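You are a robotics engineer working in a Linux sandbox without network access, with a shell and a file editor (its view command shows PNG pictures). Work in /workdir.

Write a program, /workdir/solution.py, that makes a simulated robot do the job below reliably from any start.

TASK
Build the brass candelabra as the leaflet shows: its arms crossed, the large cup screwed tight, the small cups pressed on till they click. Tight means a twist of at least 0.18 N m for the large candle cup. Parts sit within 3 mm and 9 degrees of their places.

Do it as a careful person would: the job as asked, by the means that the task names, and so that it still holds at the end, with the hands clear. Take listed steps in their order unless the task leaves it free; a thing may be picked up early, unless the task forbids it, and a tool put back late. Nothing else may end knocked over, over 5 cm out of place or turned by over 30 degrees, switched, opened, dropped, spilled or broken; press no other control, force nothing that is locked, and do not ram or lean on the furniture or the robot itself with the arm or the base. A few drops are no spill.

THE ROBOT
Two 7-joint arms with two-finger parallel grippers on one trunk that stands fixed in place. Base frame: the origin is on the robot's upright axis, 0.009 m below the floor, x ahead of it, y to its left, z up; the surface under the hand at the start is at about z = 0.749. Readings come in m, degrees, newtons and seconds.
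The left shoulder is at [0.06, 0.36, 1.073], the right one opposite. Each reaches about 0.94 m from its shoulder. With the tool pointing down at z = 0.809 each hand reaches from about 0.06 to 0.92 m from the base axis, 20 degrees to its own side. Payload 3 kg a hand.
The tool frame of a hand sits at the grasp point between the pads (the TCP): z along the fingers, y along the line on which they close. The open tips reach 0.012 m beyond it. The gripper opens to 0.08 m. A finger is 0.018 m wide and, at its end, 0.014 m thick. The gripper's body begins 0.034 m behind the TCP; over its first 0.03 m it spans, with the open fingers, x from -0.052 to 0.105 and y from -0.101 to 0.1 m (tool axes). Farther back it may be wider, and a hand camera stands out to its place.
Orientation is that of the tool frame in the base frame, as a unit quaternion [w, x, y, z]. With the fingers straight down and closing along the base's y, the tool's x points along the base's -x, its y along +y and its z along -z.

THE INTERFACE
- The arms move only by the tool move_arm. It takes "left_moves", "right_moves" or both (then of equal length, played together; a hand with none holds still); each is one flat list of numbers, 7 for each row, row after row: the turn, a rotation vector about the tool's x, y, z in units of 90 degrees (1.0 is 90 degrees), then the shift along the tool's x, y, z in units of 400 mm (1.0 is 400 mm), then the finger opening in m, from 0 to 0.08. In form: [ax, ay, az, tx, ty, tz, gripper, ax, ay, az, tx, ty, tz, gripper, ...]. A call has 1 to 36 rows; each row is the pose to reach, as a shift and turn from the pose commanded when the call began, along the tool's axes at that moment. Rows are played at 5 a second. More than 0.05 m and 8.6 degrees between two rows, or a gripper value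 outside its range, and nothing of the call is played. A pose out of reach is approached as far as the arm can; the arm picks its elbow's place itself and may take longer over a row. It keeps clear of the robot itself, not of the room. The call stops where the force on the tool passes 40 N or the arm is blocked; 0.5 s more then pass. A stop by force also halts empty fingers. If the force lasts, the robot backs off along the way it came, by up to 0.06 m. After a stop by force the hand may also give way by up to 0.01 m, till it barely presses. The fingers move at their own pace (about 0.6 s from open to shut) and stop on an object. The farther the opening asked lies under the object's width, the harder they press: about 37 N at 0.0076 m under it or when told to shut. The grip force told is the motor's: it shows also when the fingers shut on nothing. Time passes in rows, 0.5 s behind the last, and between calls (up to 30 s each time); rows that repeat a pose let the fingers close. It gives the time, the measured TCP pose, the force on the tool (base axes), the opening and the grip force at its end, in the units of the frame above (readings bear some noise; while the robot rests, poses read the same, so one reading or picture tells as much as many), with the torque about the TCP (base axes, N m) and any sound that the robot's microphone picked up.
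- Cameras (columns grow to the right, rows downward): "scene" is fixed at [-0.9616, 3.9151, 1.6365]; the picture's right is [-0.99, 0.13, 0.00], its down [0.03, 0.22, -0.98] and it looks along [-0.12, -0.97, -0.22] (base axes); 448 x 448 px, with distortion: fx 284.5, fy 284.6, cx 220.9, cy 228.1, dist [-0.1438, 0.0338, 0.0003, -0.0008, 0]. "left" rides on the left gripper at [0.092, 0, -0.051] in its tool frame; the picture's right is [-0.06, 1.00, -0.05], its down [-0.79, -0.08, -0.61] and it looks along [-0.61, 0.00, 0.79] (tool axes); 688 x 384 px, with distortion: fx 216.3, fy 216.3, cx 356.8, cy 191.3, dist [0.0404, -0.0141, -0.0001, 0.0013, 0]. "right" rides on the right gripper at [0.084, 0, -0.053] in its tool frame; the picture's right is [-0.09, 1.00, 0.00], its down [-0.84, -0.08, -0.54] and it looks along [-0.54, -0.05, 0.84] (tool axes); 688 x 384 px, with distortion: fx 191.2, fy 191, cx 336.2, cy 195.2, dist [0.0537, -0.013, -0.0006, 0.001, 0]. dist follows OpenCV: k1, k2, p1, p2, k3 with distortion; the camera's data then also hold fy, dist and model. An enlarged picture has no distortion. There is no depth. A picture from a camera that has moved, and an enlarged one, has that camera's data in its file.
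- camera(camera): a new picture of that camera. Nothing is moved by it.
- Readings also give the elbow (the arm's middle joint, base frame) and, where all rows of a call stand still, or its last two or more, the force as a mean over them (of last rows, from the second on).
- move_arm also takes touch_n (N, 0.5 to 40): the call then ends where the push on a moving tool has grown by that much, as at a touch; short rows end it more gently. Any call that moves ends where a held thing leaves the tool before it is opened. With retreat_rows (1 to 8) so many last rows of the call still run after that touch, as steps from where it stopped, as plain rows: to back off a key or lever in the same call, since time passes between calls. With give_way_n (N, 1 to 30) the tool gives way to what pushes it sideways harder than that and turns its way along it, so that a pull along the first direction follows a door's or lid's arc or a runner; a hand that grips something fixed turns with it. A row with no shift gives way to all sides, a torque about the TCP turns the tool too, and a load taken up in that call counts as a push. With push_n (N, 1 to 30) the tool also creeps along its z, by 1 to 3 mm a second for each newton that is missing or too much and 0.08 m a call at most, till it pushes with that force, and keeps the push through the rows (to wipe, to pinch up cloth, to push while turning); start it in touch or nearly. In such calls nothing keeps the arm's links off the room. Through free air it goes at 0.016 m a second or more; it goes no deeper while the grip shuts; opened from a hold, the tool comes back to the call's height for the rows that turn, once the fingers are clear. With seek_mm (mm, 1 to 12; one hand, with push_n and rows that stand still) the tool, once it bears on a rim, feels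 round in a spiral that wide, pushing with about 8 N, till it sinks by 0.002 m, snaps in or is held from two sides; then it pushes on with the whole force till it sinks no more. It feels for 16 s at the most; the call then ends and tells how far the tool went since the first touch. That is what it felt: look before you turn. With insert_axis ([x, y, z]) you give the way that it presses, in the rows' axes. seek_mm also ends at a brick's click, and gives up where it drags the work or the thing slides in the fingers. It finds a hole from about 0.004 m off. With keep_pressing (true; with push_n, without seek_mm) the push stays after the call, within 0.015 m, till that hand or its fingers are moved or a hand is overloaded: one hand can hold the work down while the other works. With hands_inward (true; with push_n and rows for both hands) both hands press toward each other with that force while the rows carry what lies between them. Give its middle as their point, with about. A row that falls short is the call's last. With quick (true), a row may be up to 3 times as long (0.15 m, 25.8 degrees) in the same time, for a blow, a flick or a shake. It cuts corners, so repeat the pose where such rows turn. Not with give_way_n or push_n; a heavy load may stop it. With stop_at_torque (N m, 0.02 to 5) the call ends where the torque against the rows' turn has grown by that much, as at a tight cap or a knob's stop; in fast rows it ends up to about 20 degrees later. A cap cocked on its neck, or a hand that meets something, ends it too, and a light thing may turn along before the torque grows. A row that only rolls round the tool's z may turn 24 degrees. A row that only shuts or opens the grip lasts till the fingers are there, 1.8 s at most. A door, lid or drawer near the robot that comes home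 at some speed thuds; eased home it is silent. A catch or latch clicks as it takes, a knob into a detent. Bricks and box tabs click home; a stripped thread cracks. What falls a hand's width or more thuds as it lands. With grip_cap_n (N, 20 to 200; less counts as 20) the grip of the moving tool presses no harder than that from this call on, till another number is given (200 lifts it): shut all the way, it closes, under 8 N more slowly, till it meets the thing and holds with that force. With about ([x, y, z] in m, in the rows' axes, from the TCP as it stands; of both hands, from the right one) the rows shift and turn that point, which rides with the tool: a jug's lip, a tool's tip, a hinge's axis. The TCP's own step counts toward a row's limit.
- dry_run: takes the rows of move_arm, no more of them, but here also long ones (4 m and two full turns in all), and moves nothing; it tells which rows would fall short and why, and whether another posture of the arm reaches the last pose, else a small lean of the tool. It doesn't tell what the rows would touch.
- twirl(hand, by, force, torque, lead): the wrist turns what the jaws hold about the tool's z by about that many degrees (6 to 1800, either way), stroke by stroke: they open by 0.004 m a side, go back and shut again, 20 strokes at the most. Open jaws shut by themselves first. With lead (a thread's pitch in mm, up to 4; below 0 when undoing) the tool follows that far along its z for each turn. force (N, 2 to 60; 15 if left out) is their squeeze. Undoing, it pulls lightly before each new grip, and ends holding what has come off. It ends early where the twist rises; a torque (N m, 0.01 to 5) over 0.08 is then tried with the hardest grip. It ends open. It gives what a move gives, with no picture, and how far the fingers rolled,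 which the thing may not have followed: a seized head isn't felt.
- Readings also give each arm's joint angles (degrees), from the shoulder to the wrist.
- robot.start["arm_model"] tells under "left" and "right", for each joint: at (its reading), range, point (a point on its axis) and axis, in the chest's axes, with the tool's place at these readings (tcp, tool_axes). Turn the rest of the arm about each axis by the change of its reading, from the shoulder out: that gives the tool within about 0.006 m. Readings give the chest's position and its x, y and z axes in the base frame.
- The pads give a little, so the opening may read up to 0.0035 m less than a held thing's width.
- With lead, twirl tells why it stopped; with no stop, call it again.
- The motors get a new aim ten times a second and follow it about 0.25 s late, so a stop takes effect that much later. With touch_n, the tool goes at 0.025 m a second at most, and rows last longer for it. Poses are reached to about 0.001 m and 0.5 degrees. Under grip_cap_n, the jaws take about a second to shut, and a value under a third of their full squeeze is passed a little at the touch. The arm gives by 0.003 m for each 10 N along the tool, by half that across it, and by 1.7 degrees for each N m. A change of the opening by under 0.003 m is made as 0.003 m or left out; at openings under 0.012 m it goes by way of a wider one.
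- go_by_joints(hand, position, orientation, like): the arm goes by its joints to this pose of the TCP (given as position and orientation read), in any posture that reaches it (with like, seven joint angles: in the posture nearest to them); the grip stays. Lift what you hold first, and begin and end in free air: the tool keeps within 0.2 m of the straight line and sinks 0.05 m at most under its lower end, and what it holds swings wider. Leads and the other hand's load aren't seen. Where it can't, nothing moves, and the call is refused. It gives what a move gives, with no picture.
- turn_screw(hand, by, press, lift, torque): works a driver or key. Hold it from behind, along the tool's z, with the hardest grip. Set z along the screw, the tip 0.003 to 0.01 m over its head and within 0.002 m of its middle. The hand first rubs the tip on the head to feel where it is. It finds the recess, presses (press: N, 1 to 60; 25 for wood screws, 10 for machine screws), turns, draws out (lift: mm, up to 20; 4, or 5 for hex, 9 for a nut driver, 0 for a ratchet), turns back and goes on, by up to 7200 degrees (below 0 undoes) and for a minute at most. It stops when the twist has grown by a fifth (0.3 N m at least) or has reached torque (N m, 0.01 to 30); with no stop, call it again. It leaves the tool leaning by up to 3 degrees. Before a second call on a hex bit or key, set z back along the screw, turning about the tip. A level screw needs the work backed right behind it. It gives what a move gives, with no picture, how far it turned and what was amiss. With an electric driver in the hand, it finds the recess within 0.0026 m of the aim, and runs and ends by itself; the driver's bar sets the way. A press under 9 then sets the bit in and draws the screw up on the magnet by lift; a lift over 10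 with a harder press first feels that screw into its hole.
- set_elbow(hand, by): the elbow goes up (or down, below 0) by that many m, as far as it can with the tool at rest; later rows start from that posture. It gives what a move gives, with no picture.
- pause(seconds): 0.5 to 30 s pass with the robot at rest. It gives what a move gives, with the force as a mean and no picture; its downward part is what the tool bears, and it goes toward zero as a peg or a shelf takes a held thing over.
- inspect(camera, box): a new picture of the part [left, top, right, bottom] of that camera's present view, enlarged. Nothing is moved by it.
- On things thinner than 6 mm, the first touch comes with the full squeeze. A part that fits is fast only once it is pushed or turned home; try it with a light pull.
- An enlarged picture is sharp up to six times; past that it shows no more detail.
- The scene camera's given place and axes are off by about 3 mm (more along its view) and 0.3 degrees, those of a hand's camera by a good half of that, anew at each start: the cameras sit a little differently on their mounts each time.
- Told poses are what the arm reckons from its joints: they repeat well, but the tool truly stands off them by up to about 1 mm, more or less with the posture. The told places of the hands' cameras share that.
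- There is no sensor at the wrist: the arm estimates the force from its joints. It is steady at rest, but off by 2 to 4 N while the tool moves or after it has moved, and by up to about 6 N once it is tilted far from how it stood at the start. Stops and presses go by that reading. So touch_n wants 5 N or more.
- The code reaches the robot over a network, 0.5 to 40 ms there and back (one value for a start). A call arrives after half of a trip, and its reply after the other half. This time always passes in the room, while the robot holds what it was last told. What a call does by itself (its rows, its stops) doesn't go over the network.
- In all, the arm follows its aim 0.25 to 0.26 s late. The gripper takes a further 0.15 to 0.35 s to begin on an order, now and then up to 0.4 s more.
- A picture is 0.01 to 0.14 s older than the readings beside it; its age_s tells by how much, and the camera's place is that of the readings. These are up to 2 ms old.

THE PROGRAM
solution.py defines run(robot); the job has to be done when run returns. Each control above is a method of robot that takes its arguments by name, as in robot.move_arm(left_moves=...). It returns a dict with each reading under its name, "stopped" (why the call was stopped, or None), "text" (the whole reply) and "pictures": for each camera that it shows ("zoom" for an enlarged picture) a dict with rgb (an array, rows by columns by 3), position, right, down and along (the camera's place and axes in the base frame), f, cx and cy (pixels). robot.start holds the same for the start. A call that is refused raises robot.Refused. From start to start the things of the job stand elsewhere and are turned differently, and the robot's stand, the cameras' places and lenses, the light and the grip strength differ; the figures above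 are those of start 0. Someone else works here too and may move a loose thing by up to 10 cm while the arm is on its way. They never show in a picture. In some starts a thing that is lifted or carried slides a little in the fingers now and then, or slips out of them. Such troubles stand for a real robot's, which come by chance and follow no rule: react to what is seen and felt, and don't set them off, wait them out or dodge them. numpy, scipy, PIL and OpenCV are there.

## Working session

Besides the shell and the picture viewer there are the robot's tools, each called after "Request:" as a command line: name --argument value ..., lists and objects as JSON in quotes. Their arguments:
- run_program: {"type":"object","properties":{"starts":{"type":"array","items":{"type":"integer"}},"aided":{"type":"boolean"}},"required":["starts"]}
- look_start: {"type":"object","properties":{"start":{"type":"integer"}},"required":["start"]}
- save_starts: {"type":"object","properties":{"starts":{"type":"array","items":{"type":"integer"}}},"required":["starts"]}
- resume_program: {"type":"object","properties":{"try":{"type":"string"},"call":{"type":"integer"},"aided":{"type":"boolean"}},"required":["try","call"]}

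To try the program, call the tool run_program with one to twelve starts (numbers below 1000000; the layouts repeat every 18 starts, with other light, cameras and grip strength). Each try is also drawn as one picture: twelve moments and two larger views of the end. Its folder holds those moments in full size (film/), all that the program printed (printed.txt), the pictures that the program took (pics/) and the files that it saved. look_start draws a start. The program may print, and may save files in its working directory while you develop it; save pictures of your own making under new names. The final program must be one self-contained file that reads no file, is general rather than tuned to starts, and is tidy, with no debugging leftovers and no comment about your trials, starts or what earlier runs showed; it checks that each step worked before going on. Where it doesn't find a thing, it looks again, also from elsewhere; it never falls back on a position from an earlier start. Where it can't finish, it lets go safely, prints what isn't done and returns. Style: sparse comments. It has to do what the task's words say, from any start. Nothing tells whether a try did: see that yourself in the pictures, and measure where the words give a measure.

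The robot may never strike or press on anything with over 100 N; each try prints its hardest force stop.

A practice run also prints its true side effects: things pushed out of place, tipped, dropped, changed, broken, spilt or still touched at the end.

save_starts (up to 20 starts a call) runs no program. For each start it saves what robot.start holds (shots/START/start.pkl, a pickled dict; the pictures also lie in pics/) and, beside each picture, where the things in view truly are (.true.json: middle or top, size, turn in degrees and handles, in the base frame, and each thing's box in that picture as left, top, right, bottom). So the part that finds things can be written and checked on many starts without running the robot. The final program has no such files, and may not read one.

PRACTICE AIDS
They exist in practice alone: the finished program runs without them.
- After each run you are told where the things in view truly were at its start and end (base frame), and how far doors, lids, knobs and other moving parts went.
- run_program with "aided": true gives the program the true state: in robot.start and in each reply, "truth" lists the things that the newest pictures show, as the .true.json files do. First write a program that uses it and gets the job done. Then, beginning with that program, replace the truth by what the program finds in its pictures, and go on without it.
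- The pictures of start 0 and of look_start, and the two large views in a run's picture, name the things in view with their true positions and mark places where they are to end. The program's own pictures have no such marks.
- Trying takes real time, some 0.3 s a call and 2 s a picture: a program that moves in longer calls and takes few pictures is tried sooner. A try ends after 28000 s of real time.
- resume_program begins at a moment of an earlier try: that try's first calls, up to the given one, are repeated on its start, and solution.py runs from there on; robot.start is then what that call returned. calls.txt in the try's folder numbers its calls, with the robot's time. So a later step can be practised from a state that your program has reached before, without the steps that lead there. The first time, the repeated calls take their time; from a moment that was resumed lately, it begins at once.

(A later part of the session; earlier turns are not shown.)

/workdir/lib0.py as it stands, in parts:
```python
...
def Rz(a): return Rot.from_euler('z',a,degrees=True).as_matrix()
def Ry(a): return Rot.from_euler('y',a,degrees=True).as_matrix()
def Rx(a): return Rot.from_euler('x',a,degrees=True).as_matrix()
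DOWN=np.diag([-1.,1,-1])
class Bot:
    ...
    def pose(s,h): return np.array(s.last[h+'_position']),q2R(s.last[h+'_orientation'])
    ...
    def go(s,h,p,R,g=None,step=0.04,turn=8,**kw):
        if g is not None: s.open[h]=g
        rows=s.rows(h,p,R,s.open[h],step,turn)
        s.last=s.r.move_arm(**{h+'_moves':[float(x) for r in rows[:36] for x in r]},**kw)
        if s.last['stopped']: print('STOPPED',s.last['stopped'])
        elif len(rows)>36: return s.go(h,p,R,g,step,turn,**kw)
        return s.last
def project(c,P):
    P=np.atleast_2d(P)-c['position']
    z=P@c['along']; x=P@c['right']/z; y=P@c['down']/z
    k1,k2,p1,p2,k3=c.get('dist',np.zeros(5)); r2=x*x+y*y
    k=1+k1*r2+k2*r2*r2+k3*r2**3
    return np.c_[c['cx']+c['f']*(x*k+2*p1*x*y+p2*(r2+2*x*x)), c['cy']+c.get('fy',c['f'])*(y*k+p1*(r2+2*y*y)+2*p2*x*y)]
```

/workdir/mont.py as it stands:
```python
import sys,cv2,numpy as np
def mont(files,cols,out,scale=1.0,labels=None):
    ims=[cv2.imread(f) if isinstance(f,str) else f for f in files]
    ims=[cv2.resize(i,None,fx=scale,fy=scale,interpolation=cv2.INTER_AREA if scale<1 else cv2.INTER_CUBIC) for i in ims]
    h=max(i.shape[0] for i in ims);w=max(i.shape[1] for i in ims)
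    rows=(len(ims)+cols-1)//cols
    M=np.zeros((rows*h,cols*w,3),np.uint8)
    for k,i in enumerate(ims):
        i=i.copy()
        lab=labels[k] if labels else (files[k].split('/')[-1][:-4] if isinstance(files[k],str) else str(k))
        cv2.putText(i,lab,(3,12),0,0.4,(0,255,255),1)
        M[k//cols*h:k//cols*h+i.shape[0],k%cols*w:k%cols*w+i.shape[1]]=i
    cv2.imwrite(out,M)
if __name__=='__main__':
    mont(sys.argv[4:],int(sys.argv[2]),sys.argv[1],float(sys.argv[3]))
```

View /workdir/v/a.png

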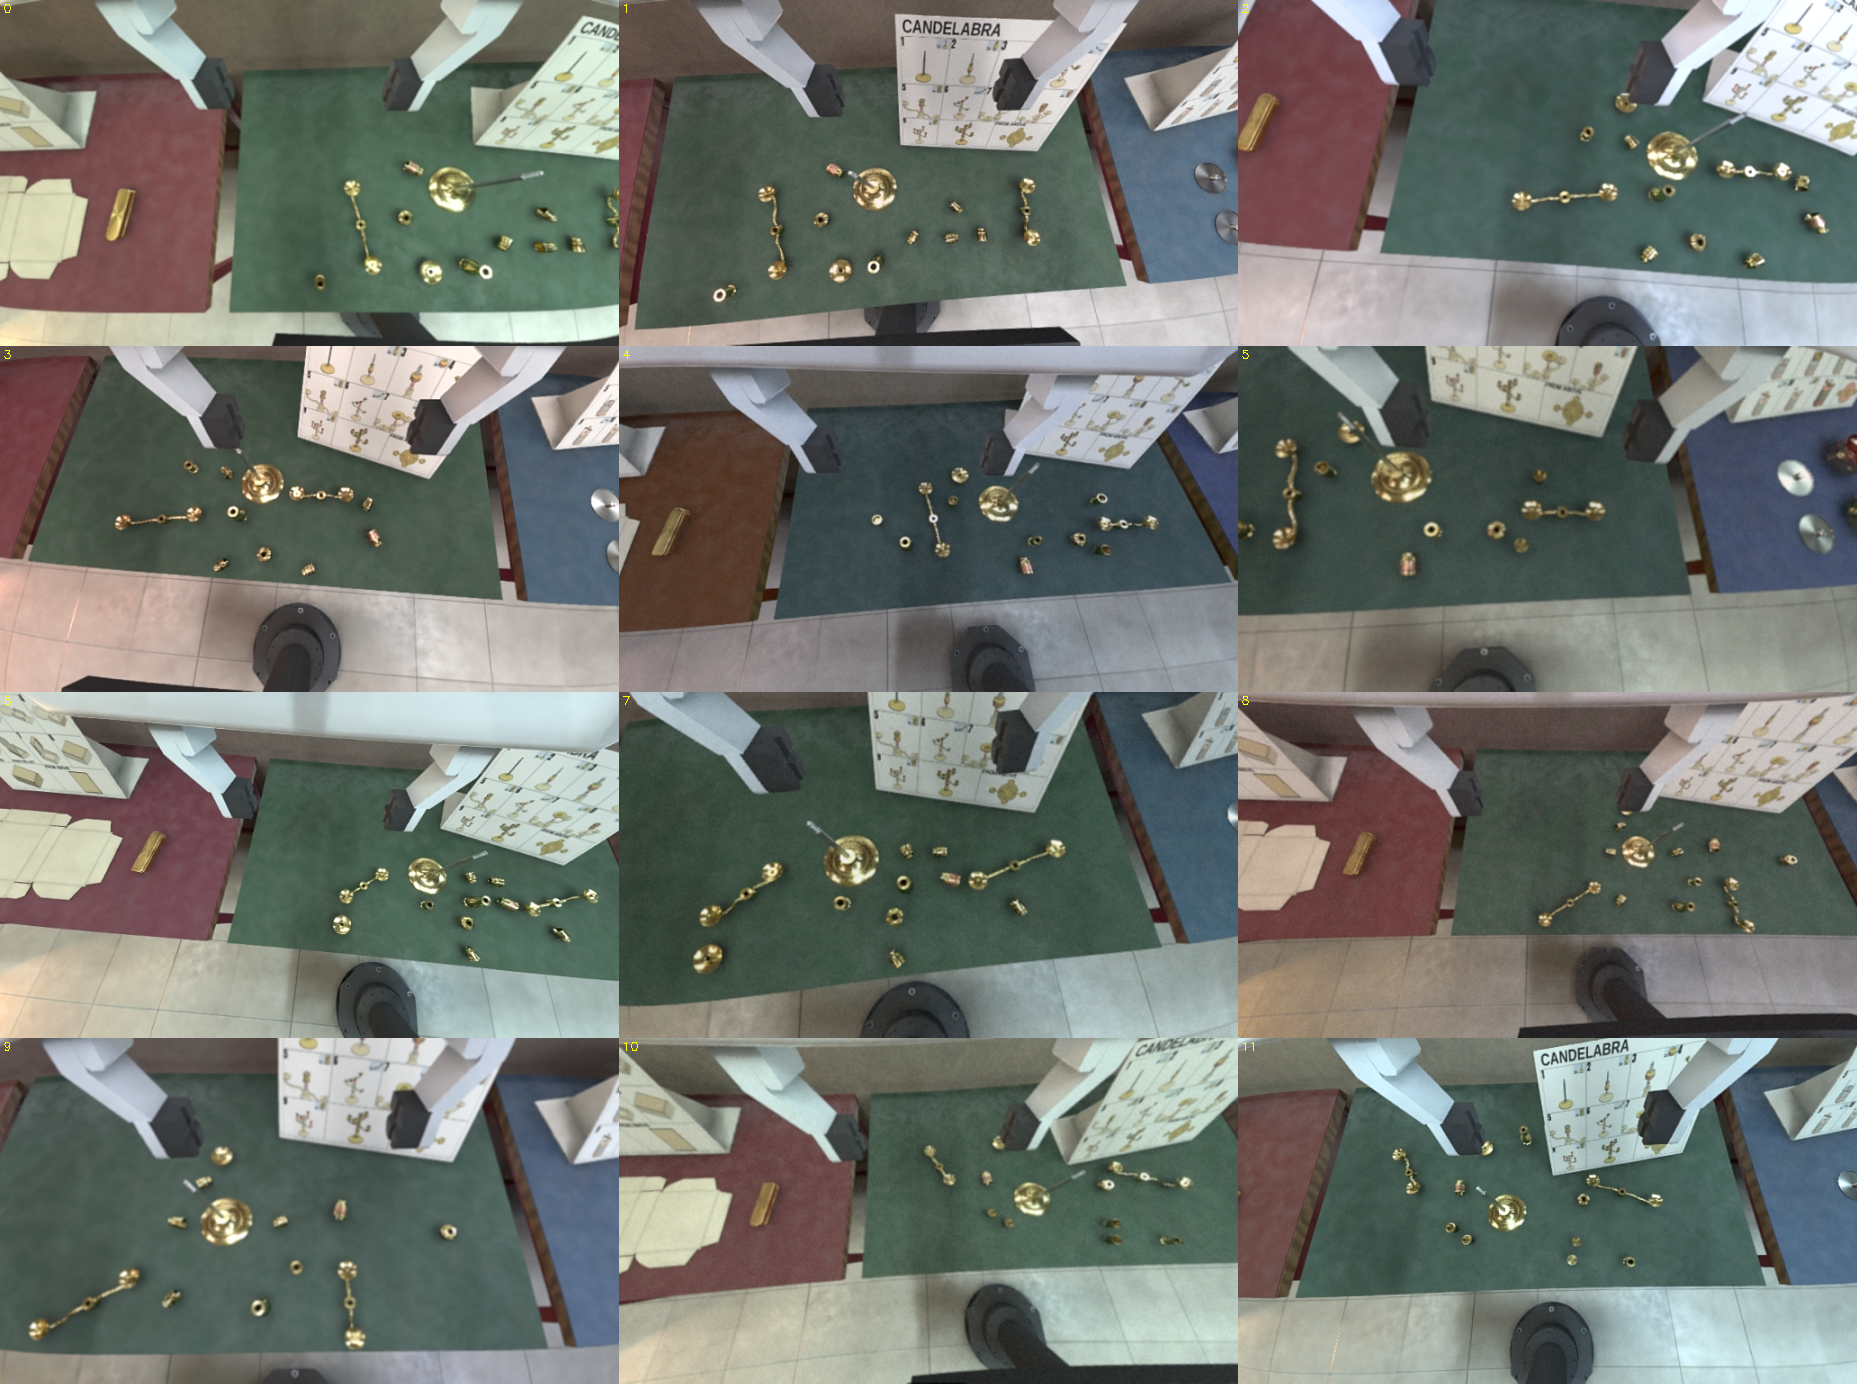

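```bash
cd /workdir; python3 - <<'E'
import cv2,glob,json,pickle
from mont import mont
from lib0 import *
ims=[];labs=[]
guess={3:([0.93,-0.07,0.88],-100),4:([0.87,-0.22,0.865],-105),5:([0.9,-0.22,0.88],-98)}
for s in range(18):
    d=pickle.load(open(f'shots/{s}/start.pkl','rb'))
    L=[t for c in ('scene','left','right') for t in json.load(open(f'shots/{s}/pics/000_{c}.true.json'))['things'] if 'leaf' in t['name']]
    if L: c,yaw,sz=np.array(L[0]['centre']),L[0]['yaw']+90,L[0]['size']
    else: c,yaw,sz=np.array(guess[s][0]),guess[s][1]+90,[.46,.21,.29]
    u,v=np.meshgrid(np.linspace(.52,-.52,300),np.linspace(.52,-.52,220))
    P=np.stack([v*sz[1]*0.97,u*sz[0],v*sz[2]],-1).reshape(-1,3)@Rz(yaw).T+c
    for cam in ('left','right'):
        p=d['pictures'][cam]
        uv=project(p,P).reshape(220,300,2).astype(np.float32)
        ims.append(cv2.remap(p['rgb'][...,::-1].copy(),uv[...,0],uv[...,1],cv2.INTER_CUBIC));labs.append(f'{s}')
mont(ims,6,'v/a.png',1,labs)
E
```

```text
(no output)
```

View /workdir/v/a.png

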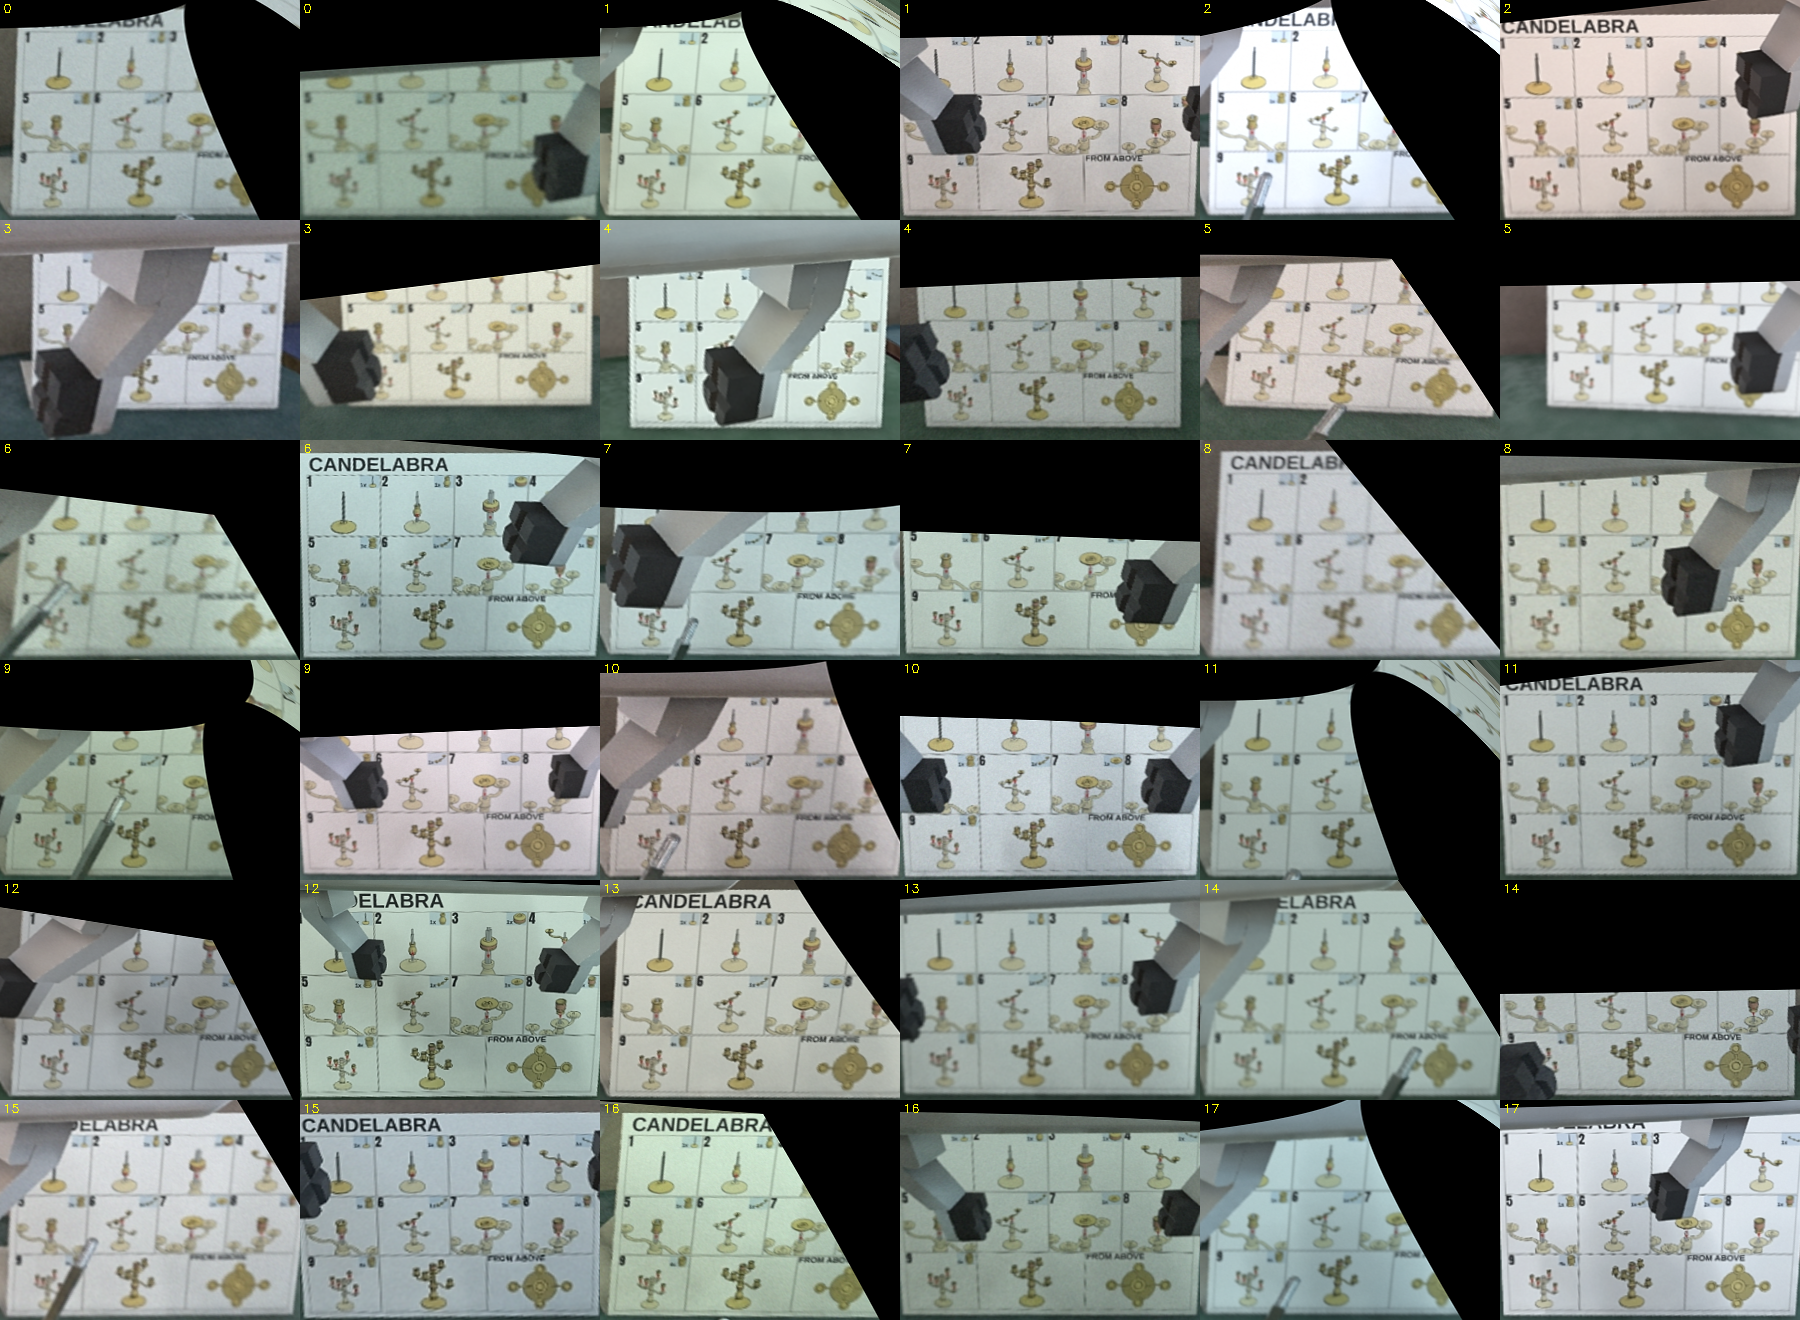

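```bash
cd /workdir; cat >> lib0.py <<'E'
class Rec:
    def __init__(s,robot,b):
        s.r=robot;s.b=b;s.out={'start':{k:v for k,v in robot.start.items() if k!='pictures'},'pics':[]}
    def shot(s,h,tag,P=None,zoom=6):
        if P is None: r=s.r.camera(camera=h)
        else:
            p,R=s.b.pose(h); c=dict(s.r.start['pictures'][h]); t,C=s.b.cam[h]; C=R@C
            c.update(position=p+R@t,right=C[:,0],down=C[:,1],along=C[:,2])
            u,v=project(c,P)[0]; w=192/zoom
            r=s.r.inspect(camera=h,box=[u-w,v-w,u+w,v+w])
        p=list(r['pictures'].values())[0]; p['hand']=h;p['tag']=tag;p['tool']={k:s.b.pose(k) for k in ('left','right')};p['P']=P;p['truth']=r.get('truth')
        s.out['pics'].append(p); return p
    def save(s): pickle.dump(s.out,open('data.pkl','wb'))
def lookpose(b,h,P,d,yaw,elev):
    t,C=b.cam[h]
    a=np.degrees(np.arctan2(-C[0,2],C[2,2]))-8
    R=Rz(yaw)@Ry(-(90-elev-a))@DOWN
    v=Rz(yaw)@np.array([np.cos(np.radians(elev)),0,-np.sin(np.radians(elev))])
    return np.array(P)-d*v-R@t,R
E
cat > exp3.py <<'E'
def run(robot):
    b=Bot(robot); rec=Rec(robot,b)
    T=robot.start['truth']
    try:
      home={'left':[0.45,0.4,1.1],'right':[0.45,-0.4,1.1]}
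      for h in home: b.go(h,home[h],DOWN)
      F=np.array([t for t in T if 'foot' in t['name']][0]['centre'])
      for z,d,el,zm,yaw in ((0.95,0.16,0,6,0),(0.95,0.16,0,6,45),(0.95,0.16,45,6,45),(0.95,0.16,80,6,0),(0.765,0.25,25,3,0),(0.765,0.4,89,5,0),(0.86,0.25,5,2,0)):
        P=np.r_[F[:2],z]; b.go('right',*lookpose(b,'right',P,d,yaw,el)); rec.shot('right','foot',P,zm)
      b.go('right',home['right'],DOWN)
      seen=set()
      for t in T:
        n=t['name']
        if 'leaf' in n or 'foot' in n or n in seen: continue
        seen.add(n)
        c=np.array(t['centre']); h,o,s=('left','right',1) if c[1]>0 else ('right','left',-1)
        yaw=0
        if 'arm' in n or t['tilt']: yaw=(t['yaw']+90)%180-90
        if 'large' in n: pass
        z=max(t['foot_top_z'][1]-0.008,0.749+0.0145)
        if 'arm' in n or t['tilt']: z=0.749+0.015
        R=Rz(yaw)@DOWN
        b.go(h,[c[0],c[1],1.05],R,0.07 if 'pan' in n else 0.055)
        if t['tilt']:
            b.go(h,*lookpose(b,h,c,0.3,0,89)); rec.shot(h,n+' top',c)
            b.go(h,home[h],DOWN); continue
        b.go(h,[c[0],c[1],z+0.03],R); b.go(h,[c[0],c[1],z],R,step=0.01)
        rec.shot(h,n+' open',np.r_[c[:2],z],2.5)
        r=b.go(h,[c[0],c[1],z],R,0.0); print(n,r['text'])
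        rec.shot(h,n+' shut',np.r_[c[:2],z],2.5)
        r=b.go(h,[c[0],c[1],1.05],R); print(n,r[h+'_opening'],r[h+'_gripper_force'],robot.pause(seconds=1)[h+'_contact_force'])
        P=np.array([0.45,s*0.12,1.05]); R2=Rz(-90*s)@DOWN
        if 'arm' in n: R2=DOWN
        b.go(h,P,R2)
        Q=P+[0,0,c[2]-z]
        b.go(o,*lookpose(b,o,Q,0.27 if 'arm' in n else 0.22,90*s,0)); rec.shot(o,n+' side',Q,3 if 'arm' in n else 5.5)
        if 'arm' in n:
            rec.shot(o,n+' side end',Q+[t['size'][0]/2-0.04,0,0],6)
        b.go(h,P,Rx(-60*s)@R2); rec.shot(o,n+' under',P+Rx(-60*s)@[0,0,c[2]-z],5.5)
        b.go(h,P,R2)
        b.go(o,home[o],DOWN)
        b.go(h,[c[0],c[1],1.05],R); b.go(h,[c[0],c[1],z+0.02],R); b.go(h,[c[0],c[1],z],R,step=0.01); b.go(h,[c[0],c[1],z],R,0.07); b.go(h,[c[0],c[1],1.05],R)
        b.go(h,home[h],DOWN,0.08)
    finally: rec.save()
E
cat lib0.py exp3.py > solution.py
```

```text
(no output)
```

Request:
run_program --starts '[0]' --aided true

```text
start 0: the program ran to its end; ended at 263 s after 153 calls; force stops 0; side effects: none; picture: runs/005_start0/film.png
truly, at the start (base frame, m): tall stem piece middle [0.795, 0.15, 0.781], turned -1.0 degrees; copper-banded stem ball middle [0.494, -0.164, 0.762], turned 162.0 degrees; long candelabra arm middle [0.736, -0.415, 0.768], turned 101.0 degrees; short stem spool middle [0.548, -0.29, 0.764], turned -101.0 degrees; short candelabra arm middle [0.746, 0.342, 0.768], turned -109.0 degrees; drip pan middle [0.55, 0.057, 0.757], turned -128.0 degrees; large candle cup middle [0.63, -0.119, 0.765], turned -10.0 degrees; small candle cup middle [0.484, 0.09, 0.762], turned -128.0 degrees; small candle cup middle [0.715, -0.226, 0.762], turned 44.0 degrees; small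 candle cup middle [0.505, -0.025, 0.762], turned -104.0 degrees; small candle cup middle [0.807, 0.093, 0.762], turned 118.0 degrees; candelabra foot middle [0.66, -0.011, 0.857], turned -87.0 degrees; candelabra leaflet middle [0.953, -0.398, 0.878], turned -108.0 degrees
truly, at the end (base frame, m): tall stem piece middle [0.795, 0.151, 0.781], turned 0.0 degrees; copper-banded stem ball middle [0.494, -0.163, 0.762], turned 161.0 degrees; long candelabra arm middle [0.736, -0.415, 0.768], turned 101.0 degrees; short stem spool middle [0.547, -0.29, 0.764], turned -103.0 degrees; short candelabra arm middle [0.746, 0.342, 0.768], turned -109.0 degrees; drip pan middle [0.55, 0.058, 0.757], turned -128.0 degrees; large candle cup middle [0.63, -0.119, 0.765], turned -10.0 degrees; small candle cup middle [0.484, 0.09, 0.762], turned -128.0 degrees; small candle cup middle [0.715, -0.226, 0.762], turned 44.0 degrees; small candle cup middle [0.505, -0.025, 0.762], turned -104.0 degrees; small candle cup middle [0.807, 0.093, 0.762], turned 118.0 degrees
 1.0, -0.001]
left_contact_force: [-2.3, -2.2, 0.1]
left_wrist_torque: [0.4, -0.09, 0.03]
left_opening: 0.0799
left_gripper_force: 0.0
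left_joint angles: [-0.8, -28.5, -4.6, 142.9, -2.3, 65.8, -4.0]
left_elbow: [-0.0179, 0.366, 1.39]
right_position: [0.5486, -0.2896, 0.7706]
right_orientation: [0.003, -0.002, 1.0, -0.004]
right_contact_force: [-0.4, -0.3, -0.2]
right_wrist_torque: [0.11, -0.1, 0.05]
right_opening: 0.0254
right_gripper_force: 37.4
right_joint angles: [-35.4, 34.5, 37.3, 133.1, -50.7, 26.8, 43.8]
right_elbow: [0.279, -0.4539, 1.296]
right joints allow a turn about the tool's z of: [150.0, -260.0]
chest position: [-0.0001, -0.0, 1.0729]
chest axes: [[1.0, 0.0, 0.0], [0.0, 1.0, 0.0], [0.0, 0.0, 1.0]]
short stem spool 0.0254 36.8 [-0.1, 0.5, -1.4]
short candelabra arm time: 179.7
left_position: [0.7456, 0.3416, 0.7646]
left_orientation: [0.001, -0.58, 0.815, 0.0]
left_contact_force: [-2.3, -1.2, 1.5]
left_wrist_torque: [0.33, -0.19, 0.1]
left_opening: 0.0262
left_gripper_force: 37.4
left_joint angles: [2.2, 48.9, -0.7, 92.3, 0.7, 38.7, 72.1]
left_elbow: [0.352, 0.3497, 1.219]
right_position: [0.4497, -0.3988, 1.1006]
right_orientation: [-0.002, 0.002, 1.0, -0.002]
right_contact_force: [1.3, -1.4, -1.0]
right_wrist_torque: [0.22, 0.06, -0.02]
right_opening: 0.0797
right_gripper_force: 0.0
right_joint angles: [-50.0, -37.4, 38.4, 141.9, 23.2, 70.8, -25.7]
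right_elbow: [0.0091, -0.2191, 1.3629]
left joints allow a turn about the tool's z of: [310.0, -70.0]
chest position: [-0.0001, -0.0, 1.0729]
chest axes: [[1.0, 0.0, 0.0], [0.0, 1.0, 0.0], [0.0, 0.0, 1.0]]
short candelabra arm 0.0262 36.8 [-2.8, -2.3, -2.3]
drip pan time: 216.6
left_position: [0.5504, 0.0568, 0.7632]
left_orientation: [0.0, -0.002, 1.0, -0.001]
left_contact_force: [-2.3, 0.9, 1.2]
left_wrist_torque: [0.0, -0.17, -0.15]
left_opening: 0.0535
left_gripper_force: 36.3
left_joint angles: [20.5, 36.1, 10.2, 119.1, -13.7, 25.8, 41.3]
left_elbow: [0.2909, 0.2582, 1.281]
right_position: [0.4504, -0.4, 1.0987]
right_orientation: [-0.002, 0.001, 1.0, 0.001]
right_contact_force: [1.3, -0.3, -2.6]
right_wrist_torque: [0.08, 0.11, 0.03]
right_opening: 0.0797
right_gripper_force: 0.1
right_joint angles: [-47.9, -36.2, 36.6, 142.1, 22.0, 69.9, -24.8]
right_elbow: [0.0069, -0.228, 1.3671]
left joints allow a turn about the tool's z of: [280.0, -120.0]
chest position: [0.0, -0.0, 1.0729]
chest axes: [[1.0, 0.0, -0.0001], [0.0, 1.0, 0.0], [0.0001, 0.0, 1.0]]
drip pan 0.0535 37.5 [-2.6, -0.3, 1.3]
```

```bash
cd /workdir; grep -E "^(tall|copper|long|short|drip).* 0\.0" runs/005_start0/printed.txt; cat > vw.py <<'E'
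import pickle,cv2,numpy as np
from lib0 import project
from mont import mont
def virt(p,P,half,n=420,up=(0,0,1),asp=1):
    a=P-p['position'];a/=np.linalg.norm(a)
    up=np.array(up,float)
    if abs(a@up)>0.97: up=p['down']
    r=np.cross(a,up);r/=np.linalg.norm(r);u=np.cross(r,a)
    x,y=np.meshgrid(np.linspace(-half*asp,half*asp,int(n*asp)),np.linspace(half,-half,n))
    uv=project(p,(P+x[...,None]*r+y[...,None]*u).reshape(-1,3)).reshape(n,-1,2).astype(np.float32)
    return cv2.remap(p['rgb'][...,::-1].copy(),uv[...,0],uv[...,1],cv2.INTER_CUBIC)
E
python3 - <<'E'
from vw import *
D=pickle.load(open('runs/005_start0/data.pkl','rb'))['pics']
ims=[cv2.rotate(p['rgb'][...,::-1][:,150:540],cv2.ROTATE_180) for p in D]
mont(ims,7,'v/a.png',0.7,[f"{i} {p['tag'][-22:]}" for i,p in enumerate(D)])
E
```

```text
tall stem piece 0.0259 37.0 [-0.8, -0.4, -3.1]
copper-banded stem ball 0.0374 37.1 [-0.1, -0.7, -3.3]
long candelabra arm 0.0262 37.2 [0.2, -1.5, -2.9]
short stem spool 0.0254 36.8 [-0.1, 0.5, -1.4]
short candelabra arm 0.0262 36.8 [-2.8, -2.3, -2.3]
drip pan 0.0535 37.5 [-2.6, -0.3, 1.3]
```

View /workdir/v/a.png

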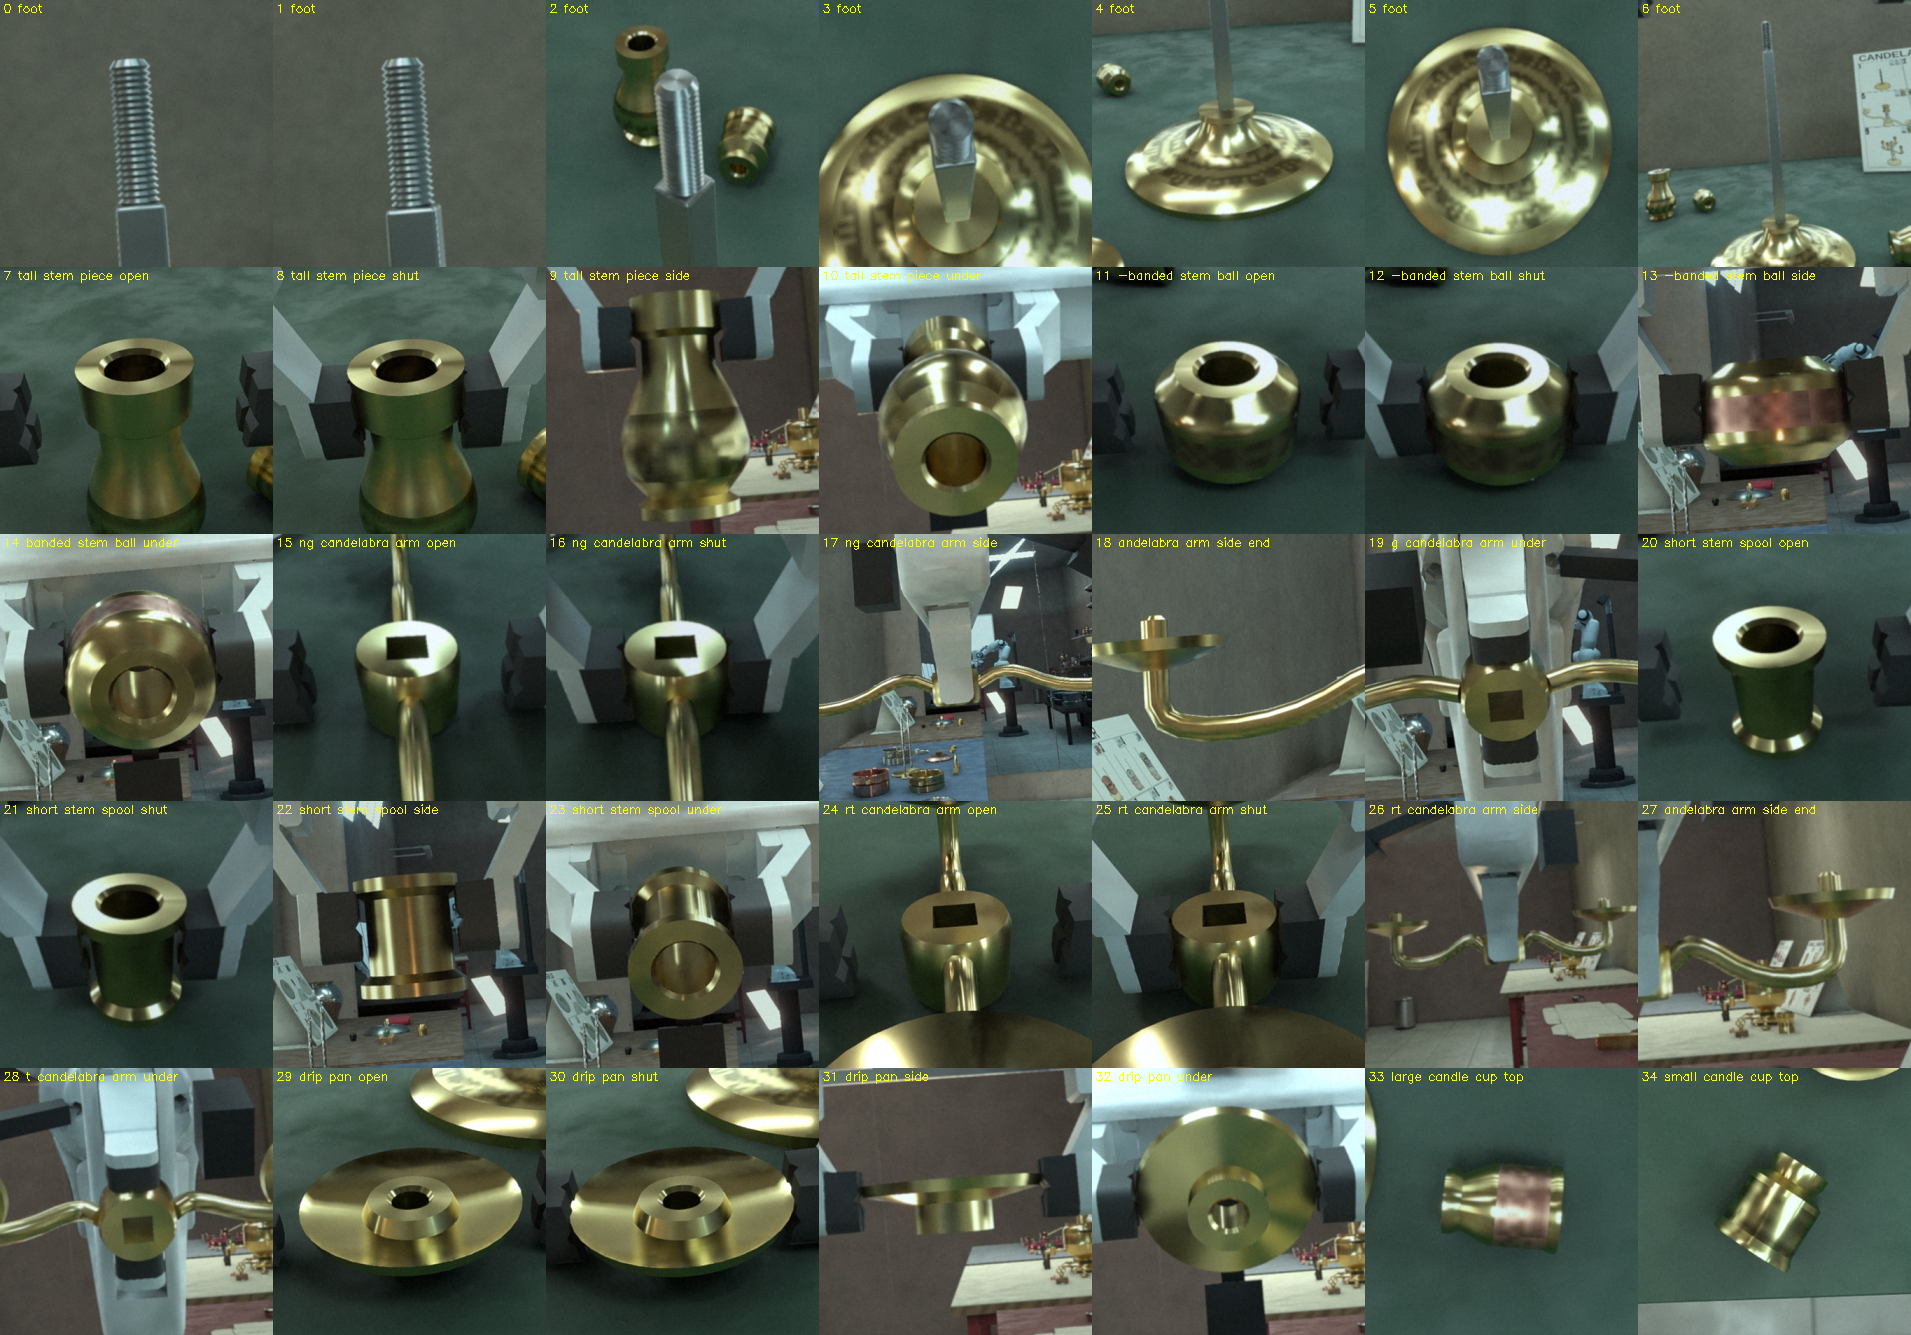

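```bash
cd /workdir; python3 - <<'E'
from vw import *
from lib0 import Rz
D=pickle.load(open('runs/005_start0/data.pkl','rb'))['pics']
S=1.05
def grid(im,half):
    n=im.shape[0]; k=n/(2*half/S*1000); im=np.clip(255*(im/255.)**0.7,0,255).astype(np.uint8); o=im.copy()
    for m in range(-100,101,5):
        c=int(round(n/2+m*k)); col=(255,255,0) if m%10 else (0,255,255)
        cv2.line(o,(c,0),(c,n),col,1);cv2.line(o,(0,c),(n,c),col,1)
    im=cv2.addWeighted(im,0.8,o,0.2,0)
    for m in range(-100,101,10):
        c=int(round(n/2+m*k)); cv2.putText(im,str(m),(c-8,n-3),0,0.4,(255,255,255));cv2.putText(im,str(-m),(0,c+4),0,0.4,(255,255,255))
    return im
ims=[]
for i,up in ((9,None),(13,None),(22,None),(31,None),(33,Rz(-10)@[1,0,0]),(34,Rz(-128)@[1,0,0])):
    p=D[i]
    if i==33: up=Rz(-100)@[1,0,0]
    if i==34: up=Rz(-218)@[1,0,0]
    ims.append(grid(virt(p,p['P'],0.03465,594,(0,0,1) if up is None else up),0.03465))
mont(ims,3,'v/a.png')
ims=[]
for i,h,dz in ((0,0.03465,0),(18,0.03465,0),(17,0.0693*2,0),(26,0.0693*1.5,0),(6,0.0693,-0.06),(27,0.03465,0)):
    p=D[i]; P=p['P']+[0.015*(i in(18,27)),0,dz]
    ims.append(grid(virt(p,P,h,594),h))
mont(ims,3,'v/b.png')
E
```

```text
(no output)
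```

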